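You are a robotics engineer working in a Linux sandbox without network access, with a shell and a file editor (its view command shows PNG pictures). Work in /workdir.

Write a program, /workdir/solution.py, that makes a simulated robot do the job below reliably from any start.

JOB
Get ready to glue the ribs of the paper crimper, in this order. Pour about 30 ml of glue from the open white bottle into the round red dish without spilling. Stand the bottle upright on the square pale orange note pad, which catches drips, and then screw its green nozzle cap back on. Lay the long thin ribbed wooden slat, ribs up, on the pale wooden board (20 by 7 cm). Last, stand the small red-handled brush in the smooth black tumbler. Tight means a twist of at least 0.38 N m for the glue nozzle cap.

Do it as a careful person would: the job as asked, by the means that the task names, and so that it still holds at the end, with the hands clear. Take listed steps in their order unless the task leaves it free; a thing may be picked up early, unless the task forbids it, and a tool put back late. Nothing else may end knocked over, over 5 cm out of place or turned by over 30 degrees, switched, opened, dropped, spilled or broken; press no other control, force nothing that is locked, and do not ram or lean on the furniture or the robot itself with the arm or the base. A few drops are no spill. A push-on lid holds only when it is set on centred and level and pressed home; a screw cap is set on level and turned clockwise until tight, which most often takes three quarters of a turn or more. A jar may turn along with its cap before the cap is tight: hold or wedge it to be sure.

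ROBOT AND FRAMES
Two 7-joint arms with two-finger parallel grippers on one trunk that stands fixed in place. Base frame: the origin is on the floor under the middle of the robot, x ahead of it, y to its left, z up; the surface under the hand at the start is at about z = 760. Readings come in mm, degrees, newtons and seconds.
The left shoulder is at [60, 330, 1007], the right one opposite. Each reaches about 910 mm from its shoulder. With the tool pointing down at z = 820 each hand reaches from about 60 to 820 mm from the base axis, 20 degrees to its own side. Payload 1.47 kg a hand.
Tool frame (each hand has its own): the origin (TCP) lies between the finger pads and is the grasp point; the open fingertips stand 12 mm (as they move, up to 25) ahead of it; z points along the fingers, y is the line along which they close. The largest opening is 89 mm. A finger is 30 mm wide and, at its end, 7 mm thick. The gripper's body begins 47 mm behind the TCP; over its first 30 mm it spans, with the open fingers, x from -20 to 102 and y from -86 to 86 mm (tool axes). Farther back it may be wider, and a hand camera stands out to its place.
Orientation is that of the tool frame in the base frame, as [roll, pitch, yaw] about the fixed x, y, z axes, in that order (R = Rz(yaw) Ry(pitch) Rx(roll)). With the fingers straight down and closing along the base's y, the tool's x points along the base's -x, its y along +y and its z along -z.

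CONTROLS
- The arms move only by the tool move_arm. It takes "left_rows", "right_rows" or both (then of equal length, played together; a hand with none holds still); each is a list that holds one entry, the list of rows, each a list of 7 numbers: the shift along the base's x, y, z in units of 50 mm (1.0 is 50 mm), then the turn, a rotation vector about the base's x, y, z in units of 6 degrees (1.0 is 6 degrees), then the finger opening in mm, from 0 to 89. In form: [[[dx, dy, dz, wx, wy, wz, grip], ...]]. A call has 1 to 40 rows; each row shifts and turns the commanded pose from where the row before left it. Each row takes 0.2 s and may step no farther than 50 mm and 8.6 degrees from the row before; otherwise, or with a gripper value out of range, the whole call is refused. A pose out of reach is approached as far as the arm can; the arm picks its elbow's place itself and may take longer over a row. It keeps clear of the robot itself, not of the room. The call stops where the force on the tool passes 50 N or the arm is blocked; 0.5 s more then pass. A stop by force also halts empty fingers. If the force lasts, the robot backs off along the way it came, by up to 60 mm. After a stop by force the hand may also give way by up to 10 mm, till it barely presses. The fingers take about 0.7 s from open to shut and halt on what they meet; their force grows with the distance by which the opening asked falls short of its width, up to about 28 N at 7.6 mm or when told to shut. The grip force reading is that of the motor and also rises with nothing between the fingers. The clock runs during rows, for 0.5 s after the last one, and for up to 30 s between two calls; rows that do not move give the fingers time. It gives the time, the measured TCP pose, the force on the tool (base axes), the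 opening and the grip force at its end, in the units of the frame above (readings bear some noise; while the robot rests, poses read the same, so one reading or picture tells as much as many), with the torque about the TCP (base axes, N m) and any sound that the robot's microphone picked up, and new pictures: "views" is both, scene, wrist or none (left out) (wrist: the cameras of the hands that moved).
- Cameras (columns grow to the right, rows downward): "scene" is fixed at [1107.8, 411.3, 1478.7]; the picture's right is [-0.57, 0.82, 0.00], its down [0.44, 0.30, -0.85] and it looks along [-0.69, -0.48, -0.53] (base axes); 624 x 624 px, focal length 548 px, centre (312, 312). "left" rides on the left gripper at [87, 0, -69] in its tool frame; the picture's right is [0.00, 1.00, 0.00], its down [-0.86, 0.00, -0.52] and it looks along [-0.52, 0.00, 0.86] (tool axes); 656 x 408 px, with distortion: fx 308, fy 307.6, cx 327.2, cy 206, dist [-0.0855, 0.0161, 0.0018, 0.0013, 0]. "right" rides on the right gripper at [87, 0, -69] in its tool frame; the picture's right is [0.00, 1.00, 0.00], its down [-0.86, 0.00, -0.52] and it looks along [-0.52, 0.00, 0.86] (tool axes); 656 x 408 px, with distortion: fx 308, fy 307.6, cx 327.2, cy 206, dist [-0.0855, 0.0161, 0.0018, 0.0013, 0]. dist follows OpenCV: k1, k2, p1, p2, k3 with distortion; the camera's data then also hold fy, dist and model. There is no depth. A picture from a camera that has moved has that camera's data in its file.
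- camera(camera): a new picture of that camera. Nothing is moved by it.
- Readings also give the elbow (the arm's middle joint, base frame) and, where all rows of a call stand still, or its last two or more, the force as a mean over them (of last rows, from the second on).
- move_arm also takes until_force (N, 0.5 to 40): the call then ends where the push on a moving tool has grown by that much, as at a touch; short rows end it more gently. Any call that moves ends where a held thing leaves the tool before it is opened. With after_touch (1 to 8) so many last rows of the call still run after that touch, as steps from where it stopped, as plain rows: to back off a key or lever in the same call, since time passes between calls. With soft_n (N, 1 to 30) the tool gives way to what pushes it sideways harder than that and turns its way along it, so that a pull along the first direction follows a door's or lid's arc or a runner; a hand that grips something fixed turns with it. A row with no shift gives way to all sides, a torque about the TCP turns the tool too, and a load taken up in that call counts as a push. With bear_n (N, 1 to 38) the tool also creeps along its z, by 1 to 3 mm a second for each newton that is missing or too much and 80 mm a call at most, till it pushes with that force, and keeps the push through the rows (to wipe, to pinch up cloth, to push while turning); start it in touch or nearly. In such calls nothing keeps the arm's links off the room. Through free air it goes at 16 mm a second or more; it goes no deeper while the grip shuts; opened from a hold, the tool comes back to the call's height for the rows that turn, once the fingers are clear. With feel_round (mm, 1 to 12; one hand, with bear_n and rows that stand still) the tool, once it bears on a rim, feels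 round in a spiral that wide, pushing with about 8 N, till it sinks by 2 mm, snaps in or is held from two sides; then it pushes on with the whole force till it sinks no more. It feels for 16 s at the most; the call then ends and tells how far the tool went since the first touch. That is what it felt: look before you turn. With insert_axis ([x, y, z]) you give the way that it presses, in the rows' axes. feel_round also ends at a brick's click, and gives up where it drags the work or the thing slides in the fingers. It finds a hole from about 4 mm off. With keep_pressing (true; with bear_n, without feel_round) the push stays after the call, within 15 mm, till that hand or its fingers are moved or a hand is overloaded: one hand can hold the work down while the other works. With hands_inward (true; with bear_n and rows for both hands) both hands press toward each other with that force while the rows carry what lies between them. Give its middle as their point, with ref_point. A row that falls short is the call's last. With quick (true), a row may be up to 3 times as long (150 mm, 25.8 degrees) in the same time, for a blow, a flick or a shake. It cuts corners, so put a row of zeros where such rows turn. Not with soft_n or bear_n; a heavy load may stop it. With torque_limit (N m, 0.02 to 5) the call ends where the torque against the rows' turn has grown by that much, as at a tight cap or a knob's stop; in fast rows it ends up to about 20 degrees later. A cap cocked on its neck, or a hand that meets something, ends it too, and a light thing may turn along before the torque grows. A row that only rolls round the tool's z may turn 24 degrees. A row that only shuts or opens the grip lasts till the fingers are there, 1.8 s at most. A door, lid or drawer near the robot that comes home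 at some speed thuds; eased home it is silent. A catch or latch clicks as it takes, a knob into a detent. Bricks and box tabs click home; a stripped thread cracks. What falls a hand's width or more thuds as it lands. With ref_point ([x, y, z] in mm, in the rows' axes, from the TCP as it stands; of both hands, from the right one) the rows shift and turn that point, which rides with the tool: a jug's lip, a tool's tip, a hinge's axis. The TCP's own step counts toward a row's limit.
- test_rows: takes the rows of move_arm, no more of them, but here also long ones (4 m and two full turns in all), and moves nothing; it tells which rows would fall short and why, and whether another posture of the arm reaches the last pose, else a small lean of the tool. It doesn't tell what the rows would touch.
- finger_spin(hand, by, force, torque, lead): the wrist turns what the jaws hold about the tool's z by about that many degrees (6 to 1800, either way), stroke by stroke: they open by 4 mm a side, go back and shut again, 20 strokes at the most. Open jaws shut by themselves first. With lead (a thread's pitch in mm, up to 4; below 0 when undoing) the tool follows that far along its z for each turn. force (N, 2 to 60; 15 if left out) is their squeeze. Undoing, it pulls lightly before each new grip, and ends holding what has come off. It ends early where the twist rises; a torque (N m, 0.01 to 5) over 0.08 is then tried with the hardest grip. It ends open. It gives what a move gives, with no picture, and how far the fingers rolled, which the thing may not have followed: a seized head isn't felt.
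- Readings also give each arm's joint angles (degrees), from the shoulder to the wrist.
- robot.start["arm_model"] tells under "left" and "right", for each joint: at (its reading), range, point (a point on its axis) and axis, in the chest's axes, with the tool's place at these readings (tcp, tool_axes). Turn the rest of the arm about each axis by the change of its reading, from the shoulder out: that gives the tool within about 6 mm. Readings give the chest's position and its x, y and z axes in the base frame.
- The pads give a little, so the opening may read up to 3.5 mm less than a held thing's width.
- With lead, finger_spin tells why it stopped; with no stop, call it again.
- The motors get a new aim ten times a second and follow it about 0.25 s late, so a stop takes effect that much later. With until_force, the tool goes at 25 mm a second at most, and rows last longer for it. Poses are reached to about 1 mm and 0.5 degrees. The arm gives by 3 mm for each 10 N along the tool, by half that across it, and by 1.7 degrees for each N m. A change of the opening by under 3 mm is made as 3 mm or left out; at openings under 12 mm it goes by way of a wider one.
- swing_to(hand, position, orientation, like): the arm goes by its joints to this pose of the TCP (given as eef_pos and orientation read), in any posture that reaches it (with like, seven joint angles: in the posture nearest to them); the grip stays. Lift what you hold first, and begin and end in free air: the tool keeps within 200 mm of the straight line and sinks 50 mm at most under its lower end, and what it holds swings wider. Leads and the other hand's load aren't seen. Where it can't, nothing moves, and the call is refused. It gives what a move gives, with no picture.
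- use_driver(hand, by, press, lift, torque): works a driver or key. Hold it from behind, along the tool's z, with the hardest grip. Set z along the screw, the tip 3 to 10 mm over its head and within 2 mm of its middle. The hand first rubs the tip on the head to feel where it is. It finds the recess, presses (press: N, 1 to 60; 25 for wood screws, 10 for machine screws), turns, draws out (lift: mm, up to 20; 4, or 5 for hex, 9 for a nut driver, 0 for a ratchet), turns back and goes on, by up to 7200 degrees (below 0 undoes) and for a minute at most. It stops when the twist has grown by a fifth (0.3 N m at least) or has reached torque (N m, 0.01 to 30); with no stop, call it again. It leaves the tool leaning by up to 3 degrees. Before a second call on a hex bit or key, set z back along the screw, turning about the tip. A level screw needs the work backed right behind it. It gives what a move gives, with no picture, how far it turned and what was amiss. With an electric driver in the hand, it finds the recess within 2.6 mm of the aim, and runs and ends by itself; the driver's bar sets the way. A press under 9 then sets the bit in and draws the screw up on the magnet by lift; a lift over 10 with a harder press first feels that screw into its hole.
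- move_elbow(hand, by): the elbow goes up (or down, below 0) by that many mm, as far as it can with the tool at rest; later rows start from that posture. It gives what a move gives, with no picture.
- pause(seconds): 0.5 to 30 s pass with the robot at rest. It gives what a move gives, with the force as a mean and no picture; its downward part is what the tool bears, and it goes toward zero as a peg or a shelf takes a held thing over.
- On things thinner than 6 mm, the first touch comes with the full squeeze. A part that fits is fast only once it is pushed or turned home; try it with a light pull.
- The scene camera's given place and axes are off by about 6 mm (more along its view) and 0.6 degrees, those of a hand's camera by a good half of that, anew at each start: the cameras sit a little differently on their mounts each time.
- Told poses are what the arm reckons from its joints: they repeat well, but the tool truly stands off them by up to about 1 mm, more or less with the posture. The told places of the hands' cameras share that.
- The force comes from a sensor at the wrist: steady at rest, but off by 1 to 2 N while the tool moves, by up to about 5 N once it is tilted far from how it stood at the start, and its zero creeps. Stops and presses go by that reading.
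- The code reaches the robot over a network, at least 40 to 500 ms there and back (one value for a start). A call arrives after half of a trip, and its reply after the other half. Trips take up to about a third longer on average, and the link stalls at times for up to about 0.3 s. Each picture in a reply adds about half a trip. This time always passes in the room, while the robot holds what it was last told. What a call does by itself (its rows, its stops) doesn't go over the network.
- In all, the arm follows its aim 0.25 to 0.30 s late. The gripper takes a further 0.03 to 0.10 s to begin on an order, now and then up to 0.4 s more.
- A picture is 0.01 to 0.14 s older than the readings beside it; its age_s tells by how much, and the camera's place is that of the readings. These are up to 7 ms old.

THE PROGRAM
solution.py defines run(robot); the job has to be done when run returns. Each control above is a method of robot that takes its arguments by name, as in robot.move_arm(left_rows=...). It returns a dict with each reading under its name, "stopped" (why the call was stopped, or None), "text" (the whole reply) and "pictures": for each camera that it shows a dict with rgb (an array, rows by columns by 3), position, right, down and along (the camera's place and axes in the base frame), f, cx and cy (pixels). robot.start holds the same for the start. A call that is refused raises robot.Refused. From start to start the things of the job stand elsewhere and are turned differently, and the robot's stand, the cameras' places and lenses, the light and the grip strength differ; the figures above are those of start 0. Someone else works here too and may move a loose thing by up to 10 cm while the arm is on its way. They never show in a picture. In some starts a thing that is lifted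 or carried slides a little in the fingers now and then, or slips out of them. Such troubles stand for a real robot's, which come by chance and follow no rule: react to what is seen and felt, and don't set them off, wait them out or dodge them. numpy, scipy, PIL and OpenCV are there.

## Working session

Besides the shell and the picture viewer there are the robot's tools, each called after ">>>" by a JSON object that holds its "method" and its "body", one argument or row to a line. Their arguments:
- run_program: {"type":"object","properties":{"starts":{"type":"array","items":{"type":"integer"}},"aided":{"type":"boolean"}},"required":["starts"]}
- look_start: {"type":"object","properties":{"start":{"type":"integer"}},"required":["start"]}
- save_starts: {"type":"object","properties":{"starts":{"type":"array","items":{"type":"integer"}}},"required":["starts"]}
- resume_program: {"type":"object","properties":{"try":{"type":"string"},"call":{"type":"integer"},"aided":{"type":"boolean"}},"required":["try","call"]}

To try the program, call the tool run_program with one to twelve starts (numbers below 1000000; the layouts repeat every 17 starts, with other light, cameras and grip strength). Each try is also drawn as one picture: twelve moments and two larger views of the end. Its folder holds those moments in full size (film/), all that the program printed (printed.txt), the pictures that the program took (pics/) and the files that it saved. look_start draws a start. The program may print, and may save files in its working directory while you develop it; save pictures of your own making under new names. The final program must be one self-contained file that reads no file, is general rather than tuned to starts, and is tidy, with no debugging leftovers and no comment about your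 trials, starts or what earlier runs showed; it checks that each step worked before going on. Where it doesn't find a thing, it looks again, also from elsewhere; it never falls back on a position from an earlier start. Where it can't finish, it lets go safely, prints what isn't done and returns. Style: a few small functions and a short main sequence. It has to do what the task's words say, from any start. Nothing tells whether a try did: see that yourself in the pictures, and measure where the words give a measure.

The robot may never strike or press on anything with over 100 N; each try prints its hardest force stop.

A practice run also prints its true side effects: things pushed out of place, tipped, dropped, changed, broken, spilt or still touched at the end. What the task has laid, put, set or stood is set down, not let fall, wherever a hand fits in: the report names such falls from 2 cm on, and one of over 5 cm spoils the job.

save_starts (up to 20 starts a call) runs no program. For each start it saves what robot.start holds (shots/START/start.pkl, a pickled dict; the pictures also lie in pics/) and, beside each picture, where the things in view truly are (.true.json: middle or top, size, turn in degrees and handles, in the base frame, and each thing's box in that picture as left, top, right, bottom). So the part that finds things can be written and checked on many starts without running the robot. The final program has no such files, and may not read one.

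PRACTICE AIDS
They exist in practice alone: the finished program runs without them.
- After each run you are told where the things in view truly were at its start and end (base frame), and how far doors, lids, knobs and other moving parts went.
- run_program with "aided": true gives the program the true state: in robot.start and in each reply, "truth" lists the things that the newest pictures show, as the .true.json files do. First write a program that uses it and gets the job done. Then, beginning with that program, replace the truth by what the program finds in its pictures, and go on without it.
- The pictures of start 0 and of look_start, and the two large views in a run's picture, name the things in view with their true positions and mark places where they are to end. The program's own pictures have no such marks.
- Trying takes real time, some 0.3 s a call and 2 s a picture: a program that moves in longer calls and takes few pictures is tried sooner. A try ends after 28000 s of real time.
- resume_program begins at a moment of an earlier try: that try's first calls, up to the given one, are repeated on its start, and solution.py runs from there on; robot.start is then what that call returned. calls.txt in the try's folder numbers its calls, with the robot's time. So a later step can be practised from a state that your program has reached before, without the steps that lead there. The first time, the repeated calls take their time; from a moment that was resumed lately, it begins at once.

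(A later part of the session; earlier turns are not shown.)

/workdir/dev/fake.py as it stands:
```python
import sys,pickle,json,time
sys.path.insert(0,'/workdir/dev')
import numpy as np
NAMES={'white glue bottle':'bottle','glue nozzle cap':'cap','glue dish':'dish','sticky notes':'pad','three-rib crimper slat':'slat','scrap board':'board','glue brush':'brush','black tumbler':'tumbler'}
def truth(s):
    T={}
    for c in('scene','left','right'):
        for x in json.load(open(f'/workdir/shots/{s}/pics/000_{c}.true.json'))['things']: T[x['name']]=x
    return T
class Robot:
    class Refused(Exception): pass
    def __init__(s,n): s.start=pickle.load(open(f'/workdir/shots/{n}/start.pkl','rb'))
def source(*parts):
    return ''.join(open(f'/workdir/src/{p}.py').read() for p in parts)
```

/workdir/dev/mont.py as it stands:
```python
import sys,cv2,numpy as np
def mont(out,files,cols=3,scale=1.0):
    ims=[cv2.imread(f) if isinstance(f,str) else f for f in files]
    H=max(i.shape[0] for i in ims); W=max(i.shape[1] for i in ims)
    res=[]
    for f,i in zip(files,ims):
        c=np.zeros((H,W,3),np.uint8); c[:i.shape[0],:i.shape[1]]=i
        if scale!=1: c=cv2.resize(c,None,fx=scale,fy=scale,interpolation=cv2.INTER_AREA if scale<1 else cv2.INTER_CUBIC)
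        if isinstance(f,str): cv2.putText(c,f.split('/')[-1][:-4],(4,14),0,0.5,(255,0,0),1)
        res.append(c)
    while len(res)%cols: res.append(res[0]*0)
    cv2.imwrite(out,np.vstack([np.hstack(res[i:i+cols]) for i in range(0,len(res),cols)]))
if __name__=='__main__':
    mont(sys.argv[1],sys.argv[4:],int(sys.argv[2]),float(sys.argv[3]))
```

>>> {"method": "run_program", "body": {
  "starts": [208,209,210,211,212,213],
  "aided": true
}}

```text
start 208: the program ran to its end; ended at 770 s after 438 calls; force stops 0; side effects: glue bottle/cap on the floor; picture: runs/029_start208/film.png
truly, at the start (base frame, mm): white glue bottle middle [524.0, 4.0, 823.0], turned -23.0 degrees; glue dish middle [346.0, 260.0, 783.0], turned -112.0 degrees; sticky notes middle [348.0, 133.0, 765.0], turned -125.0 degrees; three-rib crimper slat middle [641.0, -245.0, 762.0], turned -90.0 degrees; scrap board middle [508.0, -302.0, 766.0], turned 61.0 degrees; glue brush middle [323.0, -260.0, 765.0], turned 93.0 degrees; black tumbler middle [731.0, 127.0, 823.0], turned -14.0 degrees; glue nozzle cap middle [410.0, -50.0, 783.0], turned 90.0 degrees; stapler arm middle [535.0, 272.0, 801.0], turned to -0.0 degrees (shut 0.0, open 9.0)
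truly, at the end (base frame, mm): white glue bottle middle [348.0, 134.0, 833.0], turned -9.0 degrees; glue dish middle [346.0, 260.0, 783.0], turned -112.0 degrees; sticky notes middle [348.0, 133.0, 765.0], turned -125.0 degrees; three-rib crimper slat middle [641.0, -245.0, 762.0], turned -90.0 degrees; scrap board middle [508.0, -302.0, 766.0], turned 61.0 degrees; glue brush middle [323.0, -260.0, 765.0], turned 93.0 degrees; black tumbler middle [731.0, 127.0, 823.0], turned -14.0 degrees; glue stick cap middle [430.0, 480.0, 842.0], turned 90.0 degrees; glue stick middle [430.0, 480.0, 804.0], turned 90.0 degrees; bone folder middle [340.0, 530.0, 763.0], turned 90.0 degrees; finished prop bag middle [500.0, -600.0, 783.0]; yardstick middle [270.0, 650.0, 761.0], turned 90.0 degrees; spring clamp arm middle [382.0, 699.0, 773.0], turned to -0.0 degrees (shut 0.0, open 36.0); spring clamp middle [413.0, 695.0, 773.0], turned 90.0 degrees; stapler arm middle [535.0, 272.0, 801.0], turned to -0.0 degrees (shut 0.0, open 9.0); stapler middle [535.0, 270.0, 776.0], turned 98.0 degrees
truly, parts that move: stapler arm turns from 0 (shut) to 9 (open) degrees: -0 at the start, -0 to -0 on the way, -0 at the end; binder clip handle turns from 0 (shut) to 42 (open) degrees: -0 at the start, -0 to -0 on the way, -0 at the end; binder clip handle turns from 0 (shut) to 42 (open) degrees: -0 at the start, -0 to -0 on the way, -0 at the end; left glasses arm turns from 0 (shut) to 72 (open) degrees: 0 at the start, 0 to 0 on the way, 0 at the end; spring clamp arm turns from 0 (shut) to 36 (open) degrees: -0 at the start, -0 to -0 on the way, -0 at the end; binder clip handle turns from 0 (shut) to 42 (open) degrees: -0 at the start, -0 to -0 on the way, -0 at the end
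[195] Beginning again: the right hand did not arrive.
[267] Beginning again: the arm has no posture for the way.
[294] Beginning again: the cap was not found.
[318] Beginning again: the cap was not found.
[352] Beginning again: the fingers did not close on the cap.
[378] Beginning again: the cap was not found.
[402] Beginning again: the cap was not found.
[426] Beginning again: the cap was not found.
[438] Not done: screw the cap on tight; lay the slat on the board; stand the brush in the tumbler

start 209: the program did not end by itself; ended at 279 s after 152 calls; force stops 0; side effects: none; picture: runs/029_start209/film.png
truly, at the start (base frame, mm): white glue bottle middle [371.0, 104.0, 823.0], turned 93.0 degrees; glue dish middle [414.0, 291.0, 783.0], turned 158.0 degrees; sticky notes middle [458.0, 39.0, 765.0], turned 85.0 degrees; three-rib crimper slat middle [701.0, 38.0, 762.0], turned 90.0 degrees; scrap board middle [527.0, -140.0, 766.0], turned 85.0 degrees; glue brush middle [336.0, -236.0, 765.0], turned 68.0 degrees; black tumbler middle [634.0, -48.0, 823.0], turned -79.0 degrees; glue nozzle cap middle [410.0, -50.0, 783.0], turned 90.0 degrees; stapler arm middle [535.0, 271.0, 801.0], turned to -0.0 degrees (shut 0.0, open 9.0); glue stick cap middle [430.0, 480.0, 842.0], turned 90.0 degrees; stapler middle [535.0, 270.0, 776.0], turned 98.0 degrees; glue stick middle [430.0, 480.0, 804.0], turned 90.0 degrees
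truly, at the end (base frame, mm): white glue bottle middle [458.0, 42.0, 833.0], turned 101.0 degrees; glue dish middle [414.0, 291.0, 783.0], turned 158.0 degrees; sticky notes middle [458.0, 39.0, 765.0], turned 85.0 degrees; three-rib crimper slat middle [701.0, 38.0, 762.0], turned 90.0 degrees; scrap board middle [527.0, -140.0, 766.0], turned 85.0 degrees; glue brush middle [336.0, -236.0, 765.0], turned 68.0 degrees; black tumbler middle [634.0, -48.0, 823.0], turned -79.0 degrees; glue stick cap middle [430.0, 480.0, 842.0], turned 90.0 degrees; glue stick middle [430.0, 480.0, 804.0], turned 90.0 degrees; bone folder middle [340.0, 530.0, 763.0], turned 90.0 degrees; finished prop bag middle [500.0, -600.0, 783.0]; yardstick middle [270.0, 650.0, 761.0], turned 90.0 degrees; spring clamp arm middle [382.0, 699.0, 773.0], turned to -0.0 degrees (shut 0.0, open 36.0); spring clamp middle [413.0, 695.0, 773.0], turned 90.0 degrees; stapler arm middle [535.0, 271.0, 801.0], turned to -0.0 degrees (shut 0.0, open 9.0); stapler middle [535.0, 270.0, 776.0], turned 98.0 degrees
truly, parts that move: stapler arm turns from 0 (shut) to 9 (open) degrees: -0 at the start, -0 to -0 on the way, -0 at the end; binder clip handle turns from 0 (shut) to 42 (open) degrees: -0 at the start, -0 to -0 on the way, -0 at the end; binder clip handle turns from 0 (shut) to 42 (open) degrees: -0 at the start, -0 to -0 on the way, -0 at the end; spring clamp arm turns from 0 (shut) to 36 (open) degrees: -0 at the start, -0 to -0 on the way, -0 at the end; binder clip handle turns from 0 (shut) to 42 (open) degrees: -0 at the start, -0 to -0 on the way, -0 at the end

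start 210: the program ran to its end; ended at 518 s after 377 calls; force stops 0; side effects: none; picture: runs/029_start210/film.png
truly, at the start (base frame, mm): white glue bottle middle [367.0, 136.0, 823.0], turned 113.0 degrees; glue dish middle [401.0, 401.0, 783.0], turned -158.0 degrees; sticky notes middle [257.0, -21.0, 765.0], turned -27.0 degrees; three-rib crimper slat middle [668.0, -90.0, 762.0], turned 84.0 degrees; scrap board middle [526.0, -296.0, 766.0], turned 118.0 degrees; glue brush middle [345.0, -223.0, 765.0], turned -119.0 degrees; black tumbler middle [556.0, 125.0, 823.0], turned 1.0 degrees; stapler arm middle [535.0, 321.0, 801.0], turned to -0.0 degrees (shut 0.0, open 9.0); glue nozzle cap middle [410.0, 0.0, 783.0], turned 90.0 degrees
truly, at the end (base frame, mm): white glue bottle middle [263.0, -17.0, 833.0], turned 70.0 degrees; glue dish middle [401.0, 401.0, 783.0], turned -158.0 degrees; sticky notes middle [257.0, -21.0, 765.0], turned -27.0 degrees; three-rib crimper slat middle [524.0, -293.0, 774.0], turned 118.0 degrees; scrap board middle [527.0, -296.0, 766.0], turned 118.0 degrees; glue brush middle [548.0, 113.0, 847.0], turned -135.0 degrees; black tumbler middle [556.0, 125.0, 823.0], turned 1.0 degrees; glue stick cap middle [430.0, 530.0, 842.0], turned 90.0 degrees; glue stick middle [430.0, 530.0, 804.0], turned 90.0 degrees; bone folder middle [340.0, 580.0, 763.0], turned 90.0 degrees; finished prop bag middle [500.0, -550.0, 783.0]; yardstick middle [270.0, 700.0, 761.0], turned 90.0 degrees; stapler arm middle [535.0, 321.0, 801.0], turned to -0.0 degrees (shut 0.0, open 9.0); spring clamp arm middle [382.0, 749.0, 773.0], turned to -0.0 degrees (shut 0.0, open 36.0); spring clamp middle [413.0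, 745.0, 773.0], turned 90.0 degrees; stapler middle [535.0, 320.0, 776.0], turned 98.0 degrees
truly, parts that move: stapler arm turns from 0 (shut) to 9 (open) degrees: -0 at the start, -0 to -0 on the way, -0 at the end; binder clip handle turns from 0 (shut) to 42 (open) degrees: -0 at the start, -0 to -0 on the way, -0 at the end; binder clip handle turns from 0 (shut) to 42 (open) degrees: -0 at the start, -0 to -0 on the way, -0 at the end; spring clamp arm turns from 0 (shut) to 36 (open) degrees: -0 at the start, -0 to -0 on the way, -0 at the end; binder clip handle turns from 0 (shut) to 42 (open) degrees: -0 at the start, -0 to -0 on the way, -0 at the end
[377] Done, with about 31 ml of glue in the dish.

start 211: the simulator could not run this start; take another

start 212: the program ran to its end; ended at 563 s after 343 calls; force stops 0; side effects: none; picture: runs/029_start212/film.png
truly, at the start (base frame, mm): white glue bottle middle [603.0, -241.0, 823.0], turned -153.0 degrees; glue dish middle [463.0, 152.0, 783.0], turned -92.0 degrees; sticky notes middle [306.0, 88.0, 765.0], turned 94.0 degrees; three-rib crimper slat middle [678.0, -273.0, 762.0], turned -91.0 degrees; scrap board middle [559.0, -381.0, 766.0], turned 130.0 degrees; glue brush middle [332.0, -168.0, 765.0], turned 67.0 degrees; black tumbler middle [720.0, 56.0, 823.0], turned -123.0 degrees; glue nozzle cap middle [460.0, -100.0, 783.0], turned 90.0 degrees
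truly, at the end (base frame, mm): white glue bottle middle [311.0, 87.0, 833.0], turned -49.0 degrees; glue dish middle [463.0, 152.0, 783.0], turned -92.0 degrees; sticky notes middle [307.0, 88.0, 765.0], turned 94.0 degrees; three-rib crimper slat middle [562.0, -379.0, 774.0], turned -50.0 degrees; scrap board middle [559.0, -381.0, 766.0], turned 130.0 degrees; glue brush middle [721.0, 60.0, 848.0], turned 93.0 degrees; black tumbler middle [720.0, 56.0, 823.0], turned -123.0 degrees; glue stick cap middle [480.0, 430.0, 842.0], turned 90.0 degrees; glue stick middle [480.0, 430.0, 804.0], turned 90.0 degrees; bone folder middle [390.0, 480.0, 763.0], turned 90.0 degrees; yardstick middle [320.0, 600.0, 761.0], turned 90.0 degrees; spring clamp arm middle [432.0, 649.0, 773.0], turned to -0.0 degrees (shut 0.0, open 36.0); spring clamp middle [463.0, 645.0, 773.0], turned 90.0 degrees; finished prop bag middle [550.0, -650.0, 783.0]
truly, parts that move: stapler arm turns from 0 (shut) to 9 (open) degrees: -0 at the start, -0 to -0 on the way, -0 at the end; binder clip handle turns from 0 (shut) to 42 (open) degrees: -0 at the start, -0 to -0 on the way, -0 at the end; binder clip handle turns from 0 (shut) to 42 (open) degrees: -0 at the start, -0 to -0 on the way, -0 at the end; left glasses arm turns from 0 (shut) to 72 (open) degrees: 0 at the start, 0 to 0 on the way, 0 at the end; spring clamp arm turns from 0 (shut) to 36 (open) degrees: -0 at the start, -0 to -0 on the way, -0 at the end; binder clip handle turns from 0 (shut) to 42 (open) degrees: -0 at the start, -0 to -0 on the way, -0 at the end
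[343] Done, with about 31 ml of glue in the dish.

start 213: the program ran to its end; ended at 622 s after 355 calls; force stops 0; side effects: none; picture: runs/029_start213/film.png
truly, at the start (base frame, mm): white glue bottle middle [533.0, -19.0, 823.0], turned -30.0 degrees; glue dish middle [432.0, 323.0, 783.0], turned -102.0 degrees; sticky notes middle [262.0, -58.0, 765.0], turned 132.0 degrees; three-rib crimper slat middle [677.0, -117.0, 762.0], turned -84.0 degrees; scrap board middle [505.0, -159.0, 766.0], turned 5.0 degrees; glue brush middle [318.0, -360.0, 765.0], turned -8.0 degrees; black tumbler middle [557.0, 105.0, 823.0], turned 133.0 degrees; stapler arm middle [535.0, 272.0, 801.0], turned to -0.0 degrees (shut 0.0, open 9.0); glue nozzle cap middle [410.0, -50.0, 783.0], turned 90.0 degrees; stapler middle [535.0, 270.0, 776.0], turned 98.0 degrees
truly, at the end (base frame, mm): white glue bottle middle [265.0, -62.0, 833.0], turned -63.0 degrees; glue dish middle [432.0, 323.0, 783.0], turned -102.0 degrees; sticky notes middle [263.0, -58.0, 765.0], turned 132.0 degrees; three-rib crimper slat middle [507.0, -156.0, 774.0], turned -176.0 degrees; scrap board middle [505.0, -159.0, 766.0], turned 5.0 degrees; glue brush middle [565.0, 103.0, 842.0], turned -51.0 degrees; black tumbler middle [557.0, 105.0, 823.0], turned 133.0 degrees; glue stick cap middle [430.0, 480.0, 842.0], turned 90.0 degrees; glue stick middle [430.0, 480.0, 804.0], turned 90.0 degrees; bone folder middle [340.0, 530.0, 763.0], turned 90.0 degrees; finished prop bag middle [500.0, -600.0, 783.0]; yardstick middle [270.0, 650.0, 761.0], turned 90.0 degrees; spring clamp arm middle [382.0, 699.0, 773.0], turned to -0.0 degrees (shut 0.0, open 36.0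); spring clamp middle [413.0, 695.0, 773.0], turned 90.0 degrees; stapler arm middle [535.0, 272.0, 801.0], turned to -0.0 degrees (shut 0.0, open 9.0); stapler middle [535.0, 270.0, 776.0], turned 98.0 degrees
truly, parts that move: stapler arm turns from 0 (shut) to 9 (open) degrees: -0 at the start, -0 to -0 on the way, -0 at the end; binder clip handle turns from 0 (shut) to 42 (open) degrees: -0 at the start, -0 to -0 on the way, -0 at the end; binder clip handle turns from 0 (shut) to 42 (open) degrees: -0 at the start, -0 to -0 on the way, -0 at the end; left glasses arm turns from 0 (shut) to 72 (open) degrees: 0 at the start, 0 to 0 on the way, 0 at the end; spring clamp arm turns from 0 (shut) to 36 (open) degrees: -0 at the start, -0 to -0 on the way, -0 at the end
[355] Done, with about 31 ml of glue in the dish.
```

```bash
cd /workdir/runs; ls 029_start208 029_start209 029_start211; grep -v "^\[.*find " 029_start208/log.txt | sed -n '/stand_bottle/,$p' | cut -c1-230 | head -90
```

```text
029_start208:
calls.txt
film
film.png
log.pkl
log.txt
pics
printed.txt
solution.py

029_start209:
calls.txt
film
film.png
log.txt
pics
printed.txt
solution.py

029_start211:
log.txt
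pics
printed.txt
solution.py
[192 t= 204.1] pour_glue/stand_bottle/take plan 0.5 right {'side': 0, 'skew': 0, 'pitch': 25, 'spout': -110, 'stand': 30} [75.0, 48.0, 16.0, 63.0, -68.0, 96.0, 118.0]
Beginning again: the right hand did not arrive.
[200 t= 244.0] POSTURE survey/go_to/swing/begin left [147.0, -98.0, -50.0, 105.0, -116.0, 112.0, 45.0] -> [136.0, -81.0, -64.0, 104.0, -98.0, 94.0, 50.0]
[201 t= 244.0] survey/go_to/swing plan 8.8 left {'heading': -20} [57.0, 87.0, -147.0, 39.0, 132.0, 96.0, 10.0]
[202 t= 244.0] REFUSED survey/go_to/swing/begin swing_to was refused: it found no way there; nothing moved
[204 t= 246.6] survey/go_to/swing plan 6.2 left {'heading': 10} [45.0, 111.0, 162.0, 89.0, 163.0, 142.0, 49.0]
[205 t= 246.6] REFUSED survey/go_to/swing/begin swing_to was refused: it found no way there; nothing moved
[206 t= 246.6] REFUSED survey/go_to/swing/begin swing_to was refused: it found no way there; nothing moved
[207 t= 246.6] REFUSED survey/go_to/swing/begin swing_to was refused: it found no way there; nothing moved
[207 t= 246.6] survey/go_to/swing plan 5.8 left {'heading': -10} [-135.0, -91.0, -42.0, 66.0, -154.0, 126.0, 66.0]
[208 t= 246.6] REFUSED survey/go_to/swing/begin swing_to was refused: it found no way there; nothing moved
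[209 t= 246.6] REFUSED survey/go_to/swing/begin swing_to was refused: it found no way there; nothing moved
[210 t= 251.4] POSTURE survey/park/go_to/swing/begin left [95.0, -92.0, -29.0, 113.0, -57.0, 144.0, 44.0] -> [61.0, -68.0, -43.0, 118.0, -44.0, 114.0, 20.0]
[210 t= 251.4] survey/locate cap score 0.18/8 moved [-0.3, -0.1, 0.0] [0.0, 0.0, -0.0] err [0.7, -1.1, 0.0] yaw -0 tilt 0/0
[210 t= 251.4] survey/locate brush score 0.49/20 moved [-1.0, 2.1, 0.0] [0.0, 0.0, 0.0] err [-1.5, -3.7, 0.0] yaw -0 tilt 0/0
[210 t= 251.4] stand_bottle/take plan 0.4 right {'side': 180, 'skew': 0, 'pitch': 25, 'spout': 50, 'stand': -10} [76.0, 46.0, 16.0, 60.0, -68.0, 99.0, 113.0]
[212 t= 267.4] stand_bottle/stand_by/swing plan 1.2 left {'heading': -130, 'pitch': 40, 'distance': 330} [122.0, -72.0, -117.0, 87.0, 5.0, 105.0, -119.0]
[214 t= 271.4] stand_bottle/watch pad score 0.66/40 moved [0.8, 2.7, 0.0] [0.0, 0.0, -0.0] err [-0.2, 1.0, 0.0] yaw -1 tilt 0/0
[215 t= 271.4] stand_bottle/regard bottle score 0.35/66 moved [0.2, -0.1, -1.5] [0.0, 0.0, 0.0] err [-0.5, -0.1, 2.4] yaw 3 tilt 0/0
[215 t= 271.4] stand_bottle/regard bottle score 0.34/66 moved [3.4, 0.0, -0.2] [-0.0, -1.0, 0.0] err [1.1, -0.1, 3.7] yaw 3 tilt 1/0
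[217 t= 277.0] stand_bottle/touch_down/play right [347.2, 134.0, 826.3] [179.9, -60.0, -10.0] F [0.3, 0.0, 0.4] T [0.08, 0.02, 0.09] w 39.6 the force on the tool changed by
[218 t= 277.0] stand_bottle/watch pad score 0.49/40 moved [0.6, 0.3, 0.0] [0.0, 0.0, -0.0] err [-0.1, 1.6, 0.0] yaw -1 tilt 0/0
[242 t= 311.1] survey bottle score 0.59/327 moved [-0.1, -0.2, 0.0] [0.0, 0.0, -1.0] err [0.1, -0.9, -0.0] yaw 1 tilt 0/0
[242 t= 311.1] screw_cap/plan_holds plan 5.8 left {'side': 0, 'skew': 15, 'pitch': 18} [8.0, 50.0, 5.0, 54.0, 29.0, 142.0, -146.0]
[242 t= 311.1] screw_cap/plan_holds plan 3.3 right {'side': 0} [8.0, 23.0, 61.0, 92.0, -21.0, 77.0, -161.0]
[242 t= 311.1] screw_cap/plan_holds plan 8.8 left {'side': 180, 'skew': 5, 'pitch': 15} [-1.0, 84.0, 133.0, 170.0, -84.0, 163.0, 142.0]
[242 t= 311.1] screw_cap/plan_holds plan 0.6 right {'side': 0} [71.0, 14.0, -14.0, 93.0, 4.0, 74.0, 13.0]
[242 t= 311.1] screw_cap/plan_holds plan 3.3 right {'side': 0, 'skew': -20, 'pitch': 15} [35.0, 54.0, -23.0, 55.0, 75.0, 127.0, -125.0]
[242 t= 311.1] screw_cap/plan_holds plan 0.6 left {'side': 180} [126.0, -71.0, -54.0, 128.0, -52.0, 104.0, 103.0]
[242 t= 311.1] screw_cap/plan_holds plan 1.3 right {'side': 180, 'skew': 0, 'pitch': 15} [35.0, 49.0, 82.0, 112.0, -101.0, 130.0, 133.0]
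[242 t= 311.1] screw_cap/plan_holds plan 0.6 left {'side': 180} [126.0, -71.0, -54.0, 128.0, -52.0, 104.0, -57.0]
[242 t= 311.1] screw_cap/take/swing plan 0.2 left {'heading': -20} [58.0, 8.0, -11.0, 100.0, 2.0, 72.0, 26.0]
[244 t= 343.7] screw_cap/take/seize/watch cap score 0.50/33 moved [-2.2, 0.0, 0.0] [0.0, 0.0, -1.0] err [-1.3, -1.0, 0.0] yaw 0 tilt 0/0
[246 t= 345.9] screw_cap/take/seize/watch cap score 0.54/34 moved [0.4, 0.9, 0.0] [0.0, 0.0, 0.0] err [-0.9, -0.2, 0.0] yaw 0 tilt 0/0
[248 t= 347.5] screw_cap/take/seize/watch cap score 0.51/34 moved [-0.0, 0.2, 0.0] [0.0, 0.0, 1.0] err [-0.9, 0.0, 0.0] yaw 0 tilt 0/0
[250 t= 348.9] screw_cap/take/seize/watch cap score 0.47/34 moved [-0.2, -0.1, 0.0] [0.0, 0.0, -1.0] err [-1.2, -0.1, 0.0] yaw -0 tilt 0/0
[252 t= 351.8] screw_cap/take/seize/shut_on/jaws left [408.6, -50.2, 786.7] [-180.0, 0.1, -20.7] F [-0.1, -0.9, -0.1] T [0.14, -0.01, 0.01] w 29.7 
[254 t= 357.1] screw_cap/plan_holds plan 3.3 right {'side': 0, 'skew': -20, 'pitch': 15} [36.0, 54.0, -23.0, 55.0, 75.0, 128.0, -125.0]
[254 t= 357.1] screw_cap/plan_holds plan 0.6 left {'side': 180} [-1.0, -29.0, 29.0, 133.0, 14.0, 73.0, 39.0]
[254 t= 357.1] screw_cap/plan_holds plan 1.3 right {'side': 180, 'skew': 0, 'pitch': 15} [35.0, 49.0, 82.0, 112.0, -101.0, 130.0, 133.0]
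[254 t= 357.1] screw_cap/plan_holds plan 0.6 left {'side': 0} [0.0, -29.0, 28.0, 133.0, 14.0, 73.0, 60.0]
[255 t= 357.1] REFUSED screw_cap/begin swing_to was refused: it found no way there; nothing moved
[257 t= 362.1] screw_cap/seize/watch bottle score 0.54/87 moved [-0.2, -1.6, 0.0] [0.0, 0.0, -1.0] err [0.5, 0.7, -0.0] yaw 0 tilt 0/0
[259 t= 364.4] screw_cap/seize/watch bottle score 0.70/71 moved [0.2, 0.6, 0.0] [0.0, 0.0, 1.0] err [0.2, 0.1, -0.0] yaw 1 tilt 0/0
[261 t= 366.0] screw_cap/seize/watch bottle score 0.67/71 moved [-0.4, 0.7, 0.0] [0.0, 0.0, 1.0] err [0.5, -0.6, -0.0] yaw 2 tilt 0/0
[263 t= 367.4] screw_cap/seize/watch bottle score 0.61/68 moved [-0.0, 0.0, 0.0] [0.0, 0.0, -2.0] err [0.5, -0.6, -0.0] yaw 1 tilt 0/0
[265 t= 370.9] screw_cap/seize/shut_on/jaws right [357.4, 129.1, 822.6] [-179.8, -75.0, 152.5] F [0.2, -0.5, 0.5] T [-0.01, 0.01, -0.02] w 42.0 
[266 t= 370.9] screw_cap/watch bottle score 0.52/49 moved [-1.5, 0.2, 0.0] [0.0, 0.0, 0.0] err [2.0, -1.0, -0.0] yaw 2 tilt 0/0
[266 t= 370.9] screw_cap/swing plan 1.3 left {'side': 180} [0.0, -29.0, 28.0, 133.0, 14.0, 73.0, 39.0]
[267 t= 373.3] REFUSED screw_cap/swing/begin the cap slipped out of the fingers
Beginning again: the arm has no posture for the way.
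[268 t= 375.3] back_off/jaws left [384.3, 348.5, 1084.9] [-179.5, 0.4, 6.1] F [-0.5, -0.8, -0.7] T [0.12, -0.06, 0.01] w 15.9  heard: thud, thud
[285 t= 402.0] POSTURE survey/go_to/swing/begin left [-12.0, -84.0, 41.0, 137.0, 37.0, 88.0, 16.0] -> [-2.0, -76.0, 41.0, 138.0, 29.0, 81.0, 25.0]
[294 t= 416.4] survey/locate cap score -0.00/222 moved [0.1, -0.2, 0.0] [0.0, 0.0, 0.0] err [76.9, -549.3, -313.0] yaw -0 tilt 0/0 (old)
[294 t= 416.4] survey bottle score 0.57/277 moved [-0.0, 0.3, 0.0] [0.0, 0.0, -6.0] err [0.6, -0.2, -0.0] yaw -3 tilt 0/0
[294 t= 416.4] screw_cap/plan_holds plan 9.2 left {'side': 0, 'skew': 0, 'pitch': 12} [22.0, -92.0, 60.0, 166.0, -164.0, -30.0, -134.0]
[294 t= 416.4] screw_cap/plan_holds plan 0.2 right {'side': 0} [70.0, 14.0, -14.0, 93.0, 3.0, 74.0, 23.0]
[294 t= 416.4] screw_cap/plan_holds plan 7.5 left {'side': 180, 'skew': 20, 'pitch': 18} [-16.0, 63.0, 60.0, 56.0, 5.0, 135.0, -121.0]
[294 t= 416.4] screw_cap/plan_holds plan 3.0 right {'side': 180} [71.0, 14.0, -14.0, 93.0, 4.0, 74.0, 3.0]
[294 t= 416.4] screw_cap/plan_holds plan 3.2 right {'side': 0, 'skew': 5, 'pitch': 15} [35.0, 49.0, 82.0, 111.0, -101.0, 131.0, 133.0]
[294 t= 416.4] screw_cap/plan_holds plan 0.6 left {'side': 0} [-31.0, -44.0, 49.0, 132.0, 32.0, 82.0, 42.0]
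[294 t= 416.4] screw_cap/plan_holds plan 2.0 right {'side': 180, 'skew': -15, 'pitch': 15} [31.0, 52.0, -14.0, 57.0, 69.0, 124.0, -124.0]
[294 t= 416.4] screw_cap/plan_holds plan 0.6 left {'side': 180} [-31.0, -44.0, 49.0, 132.0, 32.0, 82.0, 22.0]
Beginning again: the cap was not found.
[318 t= 475.2] survey bottle score 0.61/290 moved [0.0, 0.1, 0.0] [0.0, 0.0, -4.0] err [0.6, -0.4, -0.0] yaw -3 tilt 0/0
[318 t= 475.2] screw_cap/plan_holds plan 9.8 left {'side': 0, 'skew': 15, 'pitch': 18} [64.0, -58.0, 35.0, 172.0, -48.0, 67.0, 111.0]
[318 t= 475.2] screw_cap/plan_holds plan 3.0 right {'side': 0} [71.0, 14.0, -14.0, 93.0, 4.0, 74.0, 8.0]
[318 t= 475.2] screw_cap/plan_holds plan 7.1 left {'side': 180, 'skew': 20, 'pitch': 18} [8.0, 51.0, 6.0, 53.0, 28.0, 142.0, -146.0]
[318 t= 475.2] screw_cap/plan_holds plan 3.2 right {'side': 0} [9.0, 23.0, 60.0, 92.0, -21.0, 77.0, -161.0]
[318 t= 475.2] screw_cap/plan_holds plan 2.6 right {'side': 0, 'skew': 5, 'pitch': 18} [35.0, 42.0, 78.0, 111.0, -94.0, 122.0, 133.0]
[318 t= 475.2] screw_cap/plan_holds plan 3.0 left {'side': 180} [95.0, -41.0, -47.0, 132.0, -29.0, 80.0, -81.0]
[318 t= 475.2] screw_cap/plan_holds plan 2.0 right {'side': 180, 'skew': -15, 'pitch': 15} [-0.0, 61.0, 52.0, 60.0, 26.0, 104.0, -108.0]
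[318 t= 475.2] screw_cap/plan_holds plan 0.6 left {'side': 180} [79.0, -32.0, -36.0, 133.0, -19.0, 75.0, 70.0]
Beginning again: the cap was not found.
[342 t= 533.9] survey bottle score 0.63/314 moved [0.1, 0.1, 0.0] [0.0, 0.0, -0.0] err [0.2, -0.6, 0.0] yaw 2 tilt 0/0
[342 t= 533.9] screw_cap/plan_holds plan 9.0 left {'side': 0, 'skew': 5, 'pitch': 15} [-6.0, 81.0, 135.0, 171.0, -83.0, 158.0, 139.0]
[342 t= 533.9] screw_cap/plan_holds plan 0.6 right {'side': 0} [71.0, 14.0, -14.0, 93.0, 4.0, 74.0, 13.0]
[342 t= 533.9] screw_cap/plan_holds plan 6.1 left {'side': 180, 'skew': 15, 'pitch': 18} [8.0, 51.0, 7.0, 53.0, 28.0, 142.0, -146.0]
[342 t= 533.9] screw_cap/plan_holds plan 3.3 right {'side': 0} [9.0, 23.0, 60.0, 92.0, -20.0, 76.0, -161.0]
[342 t= 533.9] screw_cap/plan_holds plan 2.0 right {'side': 0, 'skew': 0, 'pitch': 15} [34.0, 74.0, 96.0, 114.0, -128.0, 152.0, 122.0]
[342 t= 533.9] screw_cap/plan_holds plan 0.6 left {'side': 0} [84.0, -34.0, -40.0, 133.0, -22.0, 76.0, 92.0]
[342 t= 533.9] screw_cap/plan_holds plan 3.3 right {'side': 180, 'skew': -20, 'pitch': 15} [39.0, 54.0, -30.0, 57.0, 80.0, 130.0, -126.0]
[342 t= 533.9] screw_cap/plan_holds plan 0.6 left {'side': 180} [84.0, -34.0, -40.0, 133.0, -22.0, 76.0, 72.0]
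[342 t= 533.9] screw_cap/take/swing plan 8.3 left {'heading': -140} [93.0, -39.0, -46.0, 132.0, -28.0, 79.0, -80.0]
[344 t= 566.4] screw_cap/take/seize/watch cap score 0.26/34 moved [-3.1, -1.6, 0.0] [0.0, 0.0, 1.0] err [13.8, -366.6, -189.0] yaw 0 tilt 0/0 (old)
[346 t= 568.5] screw_cap/take/seize/watch cap score 0.21/34 moved [-0.6, -0.9, 0.0] [0.0, 0.0, 0.0] err [13.3, -367.6, -189.0] yaw 0 tilt 0/0 (old)
[348 t= 570.1] screw_cap/take/seize/watch cap score 0.25/34 moved [0.4, 0.7, 0.0] [0.0, 0.0, 1.0] err [13.6, -366.9, -189.0] yaw 0 tilt 0/0 (old)
[350 t= 571.6] screw_cap/take/seize/watch cap score 0.25/34 moved [-0.1, -0.4, 0.0] [0.0, 0.0, -1.0] err [13.5, -367.3, -189.0] yaw -0 tilt 0/0 (old)
[352 t= 574.5] screw_cap/take/seize/shut_on/jaws left [345.7, 131.5, 911.0] [180.0, -0.1, -137.9] F [-0.6, -0.9, -1.0] T [0.17, -0.08, 0.01] w 21.3 
Beginning again: the fingers did not close on the cap.
```

```bash
cd /workdir/runs && tail -25 029_start209/log.txt | cut -c1-220; cat 029_start209/printed.txt; tail -5 029_start209/calls.txt | cut -c1-300
```

```text
[ 98 t= 149.7] glue 22.2 tilt 83.0 rim 0.60 [413.8, 293.2, 759.1] 83
[100 t= 151.5] glue 22.2 tilt 82.9 rim 0.61 [414.1, 293.6, 759.2] 83
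[102 t= 153.4] glue 22.4 tilt 84.0 rim 0.60 [413.8, 293.3, 759.2] 84
[104 t= 155.2] glue 22.7 tilt 84.0 rim 0.60 [413.8, 293.7, 758.9] 84
[106 t= 157.0] glue 23.6 tilt 84.2 rim 0.60 [413.6, 293.7, 758.6] 84
[108 t= 159.0] glue 22.7 tilt 84.8 rim 0.58 [413.7, 293.6, 759.4] 85
[110 t= 160.8] glue 24.5 tilt 85.2 rim 0.60 [413.6, 293.6, 758.9] 85
[112 t= 163.0] glue 26.3 tilt 85.6 rim 0.60 [413.2, 293.0, 758.9] 85
[114 t= 164.8] glue 29.9 tilt 86.0 rim 0.58 [413.8, 293.6, 759.1] 86
[116 t= 166.8] glue 30.8 tilt 86.2 rim 0.59 [413.8, 293.7, 759.1] 86
[120 t= 177.7] pour_glue/stand_bottle/take plan 0.0 left {'side': 0, 'skew': 0, 'pitch': 25, 'spout': -30, 'stand': -90} [74.0, -45.0, -91.0, 130.0, 16.0, 75.0, -114.0]
[122 t= 183.2] pour_glue/stand_bottle/stand_by/swing plan 1.3 right {'heading': 110, 'pitch': 40, 'distance': 330} [13.0, 42.0, -24.0, 100.0, 74.0, 110.0, -148.0]
[124 t= 187.7] pour_glue/stand_bottle/watch pad score 0.66/40 moved [1.1, -3.3, 0.0] [0.0, 0.0, 0.0] err [-1.3, -1.2, -0.0] yaw 0 tilt 0/0
[125 t= 187.7] pour_glue/stand_bottle/regard bottle score 0.44/76 moved [-4.2, -0.2, -0.5] [0.0, 0.0, 0.0] err [0.0, -0.5, 0.8] yaw -5 tilt 0/2
[125 t= 187.7] pour_glue/stand_bottle/regard bottle score 0.39/73 moved [-1.3, -0.2, -0.1] [-0.0, -1.0, -0.0] err [-0.0, 0.9, 1.2] yaw -5 tilt 1/2
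[127 t= 194.3] pour_glue/stand_bottle/touch_down/play left [457.9, 42.0, 826.9] [-179.5, -65.0, -90.2] F [1.4, -0.3, 1.1] T [0.12, 0.09, -0.09] w 39.1 the force on the tool changed by
[128 t= 194.3] pour_glue/stand_bottle/watch pad score 0.49/40 moved [-0.6, -1.6, 0.0] [0.0, 0.0, 0.0] err [-2.0, -2.8, -0.0] yaw 1 tilt 0/0
[152 t= 278.6] find pad score 0.53/245 [455.0, 40.0, 760.0] -4.0 err [-2.7, 1.5, 0.0] yaw 1 tilt 0/0
[152 t= 278.6] find board score 0.71/330 [524.0, -137.0, 760.0] 85.0 err [-2.6, 3.4, 0.0] yaw 0 tilt 0/0
[152 t= 278.6] find dish score 0.69/218 [412.0, 292.0, 760.0] 0.0 err [-2.3, 1.2, 0.0] yaw -0 tilt 0/0
[152 t= 278.6] find tumbler score 0.74/110 [632.0, -46.0, 760.0] 0.0 err [-2.0, 2.0, -0.5] yaw 0 tilt 0/0
[152 t= 278.6] find bottle score 0.43/455 [456.0, 38.0, 760.0] -263.0 err [-1.8, -3.9, -10.0] yaw -4 tilt 0/0
[152 t= 278.6] find bottle score 0.64/446 [455.0, 43.0, 770.0] -258.0 err [-2.5, 1.4, -0.0] yaw 1 tilt 0/0
[152 t= 278.6] find cap score 0.77/170 [408.0, -48.0, 760.0] 0.0 err [-1.9, 2.3, 0.0] yaw 0 tilt 0/0
[152 t= 278.6] find cap score 0.22/153 [455.0, 47.0, 884.0] 0.0 err [44.7, 96.9, 124.0] yaw 0 tilt 0/0
148 269.9 s camera
149 271.9 s swing_to
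150 272.3 s camera
151 276.7 s swing_to
152 278.6 s swing_to
```

```bash
cd /workdir/runs && free -m; nproc; cat /sys/fs/cgroup/memory.max /sys/fs/cgroup/memory.events 2>/dev/null; cat /sys/fs/cgroup/memory.peak; dmesg 2>/dev/null | tail -5; cat 029_start211/printed.txt; tail -5 029_start211/log.txt | cut -c1-200; ls -la --time-style=full-iso 029_start211 029_start209 029_start210; ls 029_start211/pics | wc -l; df -h /workdir
```

```text
               total        used        free      shared  buff/cache   available
Mem:            3984         347        3634          13         225        3636
Swap:              0           0           0
2
[142 t= 137.6] glue 24.5 tilt 88.1 rim 0.61 [368.8, 119.9, 759.7] 87
[144 t= 138.9] glue 25.4 tilt 88.6 rim 0.61 [368.7, 119.9, 759.5] 87
[146 t= 140.2] glue 28.1 tilt 89.3 rim 0.59 [368.6, 119.9, 759.5] 88
[148 t= 141.2] glue 29.9 tilt 89.3 rim 0.60 [368.9, 120.1, 759.4] 88
[150 t= 142.5] glue 32.7 tilt 89.9 rim 0.60 [369.0, 119.9, 759.5] 89
029_start209:
total 1280
drwxr-xr-x  4 agent agent    4096 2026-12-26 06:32:47.190677966 +0000 .
drwxr-xr-x 65 agent agent    4096 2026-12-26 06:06:49.414747924 +0000 ..
-rw-r--r--  1 agent agent    2895 1970-01-01 00:00:00.000000000 +0000 calls.txt
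drwxr-xr-x  2 agent agent    4096 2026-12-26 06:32:47.146677968 +0000 film
-rw-r--r--  1 agent agent 1206621 1970-01-01 00:00:00.000000000 +0000 film.png
-rw-r--r--  1 agent agent    7594 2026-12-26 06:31:14.942682109 +0000 log.txt
drwxr-xr-x  2 agent agent    4096 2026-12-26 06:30:41.565933265 +0000 pics
-rw-r--r--  1 agent agent       0 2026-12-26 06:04:59.750752849 +0000 printed.txt
-rw-r--r--  1 agent agent   70226 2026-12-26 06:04:59.399853910 +0000 solution.py

029_start210:
total 1840
drwxr-xr-x  4 agent agent    4096 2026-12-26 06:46:30.798640979 +0000 .
drwxr-xr-x 65 agent agent    4096 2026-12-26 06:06:49.414747924 +0000 ..
-rw-r--r--  1 agent agent    7430 1970-01-01 00:00:00.000000000 +0000 calls.txt
drwxr-xr-x  2 agent agent    4096 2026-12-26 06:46:30.738640982 +0000 film
-rw-r--r--  1 agent agent 1228745 1970-01-01 00:00:00.000000000 +0000 film.png
-rw-r--r--  1 agent agent  514665 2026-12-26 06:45:11.226644553 +0000 log.pkl
-rw-r--r--  1 agent agent   22607 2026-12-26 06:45:11.214644553 +0000 log.txt
drwxr-xr-x  2 agent agent   12288 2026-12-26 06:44:29.058646446 +0000 pics
-rw-r--r--  1 agent agent      50 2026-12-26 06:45:11.214644553 +0000 printed.txt
-rw-r--r--  1 agent agent   70226 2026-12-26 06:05:06.772626446 +0000 solution.py

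029_start211:
total 104
drwxr-xr-x  4 agent agent  4096 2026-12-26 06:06:51.202747844 +0000 .
drwxr-xr-x 65 agent agent  4096 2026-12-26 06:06:49.414747924 +0000 ..
drwxr-xr-x  2 agent agent 12288 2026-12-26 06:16:42.798721276 +0000 .link
-rw-r--r--  1 agent agent  6863 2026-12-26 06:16:14.226722559 +0000 log.txt
drwxr-xr-x  2 agent agent  4096 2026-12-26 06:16:14.086983418 +0000 pics
-rw-r--r--  1 agent agent     0 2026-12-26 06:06:49.778747908 +0000 printed.txt
-rw-r--r--  1 agent agent 70226 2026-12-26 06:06:49.425213296 +0000 solution.py
152
Filesystem      Size  Used Avail Use% Mounted on
/dev/vda        252G  3.2G   79G   4% /cat: /sys/fs/cgroup/memory.peak: No such file or directory
```

```bash
cd /workdir/runs && sed -n '/^\[ *[0-9]* t=.*take.*plan/,$p' 029_start208/log.txt | grep -v "find " | head -22 | cut -c1-220; echo ...; grep -n "^\[1[6-9][0-9]" 029_start208/log.txt | tail -22 | cut -c1-200; sed -n 188,198p 029_start208/calls.txt | cut -c1-200
```

```text
[ 18 t=  25.3] pour_glue/take/swing plan 0.7 right {'side': 0, 'skew': -5, 'pitch': 30, 'spout': -20, 'stand': 20} [51.0, 11.0, 16.0, 111.0, -66.0, 78.0, 121.0]
[ 20 t=  58.4] pour_glue/take/seize/watch bottle score 0.60/80 moved [-1.3, 0.7, 0.0] [0.0, 0.0, -1.0] err [-0.4, -0.3, 0.0] yaw 1 tilt 0/0
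[ 22 t=  60.9] pour_glue/take/seize/watch bottle score 0.60/78 moved [0.1, 0.5, 0.0] [0.0, 0.0, -0.0] err [-0.2, 0.1, 0.0] yaw 0 tilt 0/0
[ 24 t=  62.5] pour_glue/take/seize/watch bottle score 0.55/78 moved [0.1, 0.8, 0.0] [0.0, 0.0, 2.0] err [0.2, 0.8, 0.0] yaw 2 tilt 0/0
[ 26 t=  64.0] pour_glue/take/seize/watch bottle score 0.46/76 moved [-0.6, -0.1, 0.0] [0.0, 0.0, 1.0] err [-0.4, 0.9, 0.0] yaw 4 tilt 0/0
[ 28 t=  67.5] pour_glue/take/seize/shut_on/jaws right [523.7, 5.1, 816.4] [-179.9, -60.0, -24.4] F [0.0, 0.1, 0.1] T [0.05, 0.04, 0.05] w 39.6 
[ 30 t=  69.6] pour_glue/regard bottle score 0.38/66 moved [-0.0, 0.4, 2.5] [0.0, 0.0, 0.0] err [-1.1, 0.8, 3.0] yaw 4 tilt 0/0
[ 30 t=  69.6] pour_glue/regard bottle score 0.36/69 moved [7.8, 0.3, 4.9] [0.0, -4.0, 0.0] err [2.1, -0.4, 5.3] yaw 4 tilt 4/0
[ 33 t=  76.3] pour_glue/watch dish score 0.61/40 moved [-1.2, 0.8, 0.0] [0.0, 0.0, 2.0] err [-0.2, 0.3, 0.0] yaw 0 tilt 0/0
[ 35 t=  77.9] pour_glue/watch dish score 0.52/36 moved [0.2, -0.0, 0.0] [0.0, 0.0, 1.0] err [-0.0, 0.3, 0.0] yaw 0 tilt 0/0
[ 36 t=  77.9] pour_glue/regard bottle score 0.34/66 moved [-0.1, 0.0, 1.4] [0.0, 0.0, 0.0] err [3.4, -1.3, 4.0] yaw 1 tilt 55/55
[ 36 t=  77.9] pour_glue/regard bottle score 0.35/69 moved [5.9, -0.0, 0.2] [-0.0, -3.0, -0.0] err [4.0, -1.2, 1.0] yaw 1 tilt 52/55
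[ 38 t=  80.2] glue 9.4 tilt 56.6 rim 0.69 [346.1, 260.6, 759.8] 57
[ 40 t=  81.9] glue 8.6 tilt 57.9 rim 0.68 [345.6, 260.4, 759.5] 58
[ 42 t=  83.5] glue 12.9 tilt 58.3 rim 0.68 [345.6, 260.5, 759.4] 58
[ 44 t=  85.1] glue 9.4 tilt 58.9 rim 0.68 [345.4, 260.4, 759.3] 59
[ 46 t=  86.5] glue 10.5 tilt 59.3 rim 0.68 [345.8, 260.4, 759.2] 59
[ 48 t=  87.9] glue 10.7 tilt 59.3 rim 0.69 [345.4, 260.4, 759.6] 59
[ 50 t=  89.4] glue 8.9 tilt 60.0 rim 0.68 [345.7, 260.4, 759.2] 60
[ 52 t=  91.0] glue 9.7 tilt 60.4 rim 0.67 [345.5, 260.2, 759.2] 60
[ 54 t=  92.4] glue 12.6 tilt 61.0 rim 0.68 [345.4, 260.7, 759.8] 61
[ 56 t=  93.8] glue 11.5 tilt 61.0 rim 0.68 [345.4, 260.4, 759.5] 61
...
86:[160 t= 172.1] glue 14.3 tilt 85.4 rim 0.61 [344.5, 260.9, 760.1] 85
87:[162 t= 173.4] glue 19.5 tilt 85.5 rim 0.62 [345.5, 260.6, 760.1] 85
88:[164 t= 175.0] glue 20.6 tilt 86.1 rim 0.61 [344.8, 260.9, 760.2] 86
89:[166 t= 176.4] glue 21.5 tilt 86.6 rim 0.60 [345.4, 260.5, 760.3] 87
90:[168 t= 178.2] glue 22.2 tilt 86.8 rim 0.63 [345.1, 260.5, 760.1] 87
91:[170 t= 179.8] glue 22.2 tilt 87.2 rim 0.61 [345.3, 260.9, 760.2] 87
92:[172 t= 181.4] glue 22.2 tilt 87.6 rim 0.60 [345.1, 260.7, 760.4] 88
93:[174 t= 183.0] glue 22.2 tilt 88.3 rim 0.58 [345.2, 260.5, 760.2] 88
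94:[176 t= 184.4] glue 22.4 tilt 88.5 rim 0.62 [345.7, 259.9, 759.8] 89
95:[178 t= 186.0] glue 23.1 tilt 89.0 rim 0.61 [345.5, 260.7, 760.5] 89
96:[180 t= 187.4] glue 23.6 tilt 89.4 rim 0.57 [345.8, 260.5, 760.2] 90
97:[182 t= 188.8] glue 25.4 tilt 89.5 rim 0.60 [345.4, 260.5, 760.4] 89
98:[184 t= 190.3] glue 27.2 tilt 90.2 rim 0.59 [344.9, 260.7, 760.4] 90
99:[186 t= 192.0] glue 28.6 tilt 90.6 rim 0.58 [345.7, 260.4, 760.5] 91
100:[188 t= 193.3] glue 30.8 tilt 90.9 rim 0.59 [345.0, 260.5, 760.1] 91
101:[192 t= 204.1] pour_glue/stand_bottle/take plan 0.5 right {'side': 0, 'skew': 0, 'pitch': 25, 'spout': -110, 'stand': 30} [75.0, 48.0, 16.0, 63.0, -68.0, 96.0, 118.0]
188 193.5 s camera
189 195.9 s move_arm
190 199.6 s pause
191 200.8 s move_arm
192 204.1 s move_arm
193 235.1 s move_arm
194 236.1 s move_arm
195 237.0 s move_arm
196 238.0 s move_arm
197 239.0 s move_arm
198 239.9 s move_arm
```

```bash
cd /workdir/dev && grep "find cap" ../runs/029_start208/log.txt | cut -c1-150; python r.py 029_start208 38,54,120,150,160,188 3 0.8; cd ../runs; grep -h "set_cap_on/play" */log.txt | cut -c1-260 | tail -40
```

```text
[ 18 t=  25.3] find cap score 0.78/177 [411.0, -51.0, 760.0] 0.0 err [1.0, -1.0, 0.0] yaw 0 tilt 0/0
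[ 18 t=  25.3] find cap score 0.22/90 [523.0, -2.0, 874.0] 0.0 err [113.4, 47.8, 114.0] yaw 0 tilt 0/0
[210 t= 251.4] find cap score 0.25/26 [425.0, 478.0, 760.0] 0.0 err [15.4, 528.4, 0.0] yaw 0 tilt 0/0
[242 t= 311.1] find cap score 0.78/196 [411.0, -51.0, 760.0] 0.0 err [0.9, -1.1, 0.0] yaw 0 tilt 0/0
[242 t= 311.1] find cap score 0.24/108 [346.0, 130.0, 884.0] 0.0 err [-63.7, 180.4, 124.0] yaw 0 tilt 0/0
[294 t= 416.4] find cap score 0.46/104 [432.0, 493.0, 760.0] 0.0 err [100.3, -5.5, -313.0] yaw 0 tilt 0/0 (old)
[294 t= 416.4] find cap score 0.35/82 [349.0, 131.0, 884.0] 0.0 err [16.6, -367.8, -189.0] yaw 0 tilt 0/0 (old)
[318 t= 475.2] find cap score 0.47/103 [432.0, 493.0, 760.0] 0.0 err [99.5, -6.1, -313.0] yaw 0 tilt 0/0 (old)
[318 t= 475.2] find cap score 0.35/78 [348.0, 130.0, 884.0] 0.0 err [16.1, -368.8, -189.0] yaw 0 tilt 0/0 (old)
[342 t= 533.9] find cap score 0.39/102 [431.0, 488.0, 760.0] 0.0 err [98.8, -10.6, -313.0] yaw 0 tilt 0/0 (old)
[342 t= 533.9] find cap score 0.45/92 [349.0, 134.0, 884.0] 0.0 err [16.9, -365.0, -189.0] yaw 0 tilt 0/0 (old)
[378 t= 608.7] find cap score 0.30/102 [431.0, 482.0, 760.0] 0.0 err [99.1, -17.0, -313.0] yaw 0 tilt 0/0 (old)
[378 t= 608.7] find cap score 0.37/95 [349.0, 131.0, 884.0] 0.0 err [16.6, -367.8, -189.0] yaw 0 tilt 0/0 (old)
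[402 t= 666.6] find cap score 0.44/103 [430.0, 491.0, 760.0] 0.0 err [98.4, -8.2, -313.0] yaw 0 tilt 0/0 (old)
[402 t= 666.6] find cap score 0.33/92 [348.0, 134.0, 884.0] 0.0 err [16.2, -365.1, -189.0] yaw 0 tilt 0/0 (old)
[426 t= 728.0] find cap score 0.47/103 [432.0, 491.0, 760.0] 0.0 err [99.9, -7.6, -313.0] yaw 0 tilt 0/0 (old)
[426 t= 728.0] find cap score 0.33/100 [348.0, 132.0, 884.0] 0.0 err [15.9, -367.0, -189.0] yaw 0 tilt 0/0 (old)
[164 t= 227.0] screw_cap/set_cap_on/play left [423.6, 137.1, 913.2] [-180.0, -0.1, -70.1] F [0.1, -0.5, 0.3] T [0.02, 0.05, 0.01] w 29.3 the force on the tool changed by
[260 t= 308.7] screw_cap/set_cap_on/play right [357.5, 26.5, 912.6] [180.0, 0.0, 84.3] F [0.2, -0.2, 0.7] T [-0.1, 0.03, 0.01] w 29.2 the force on the tool changed by
[224 t= 265.9] screw_cap/set_cap_on/play left [354.0, -150.1, 909.8] [-180.0, 0.0, -82.4] F [-0.4, 0.2, 1.0] T [-0.09, 0.0, 0.0] w 29.2 the force on the tool changed by
[248 t= 282.3] screw_cap/set_cap_on/play right [453.4, 168.1, 912.3] [179.8, 0.1, 58.9] F [0.2, -0.2, 1.2] T [0.04, -0.05, 0.02] w 29.6 the force on the tool changed by
[244 t= 270.2] screw_cap/set_cap_on/play right [263.4, -17.8, 921.8] [180.0, 0.0, 71.4] F [0.7, -0.6, -0.3] T [0.11, 0.09, 0.01] w 29.7 the force on the tool changed by
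[245 t= 271.8] screw_cap/set_cap_on/play right [264.2, -17.1, 921.4] [180.0, -0.2, 71.4] F [-0.3, -1.4, 6.5] T [0.05, 0.13, 0.0] w 29.7 
[246 t= 275.7] screw_cap/set_cap_on/play right [263.4, -19.4, 912.3] [-179.4, -0.5, 71.5] F [0.3, -0.5, 0.3] T [0.05, 0.03, -0.01] w 29.7 it sank and bears again, or is held from two sides; the commanded pose is now the measured one the right tool went since t
[214 t= 303.0] screw_cap/set_cap_on/play left [309.0, 88.0, 912.4] [180.0, 0.2, -39.4] F [-0.1, 0.2, 0.3] T [0.03, 0.06, 0.02] w 29.4 the force on the tool changed by
[226 t= 350.7] screw_cap/set_cap_on/play left [265.0, -60.9, 912.4] [179.9, 0.0, -65.3] F [-0.4, -0.1, 1.0] T [0.05, 0.0, 0.0] w 29.3 the force on the tool changed by
```

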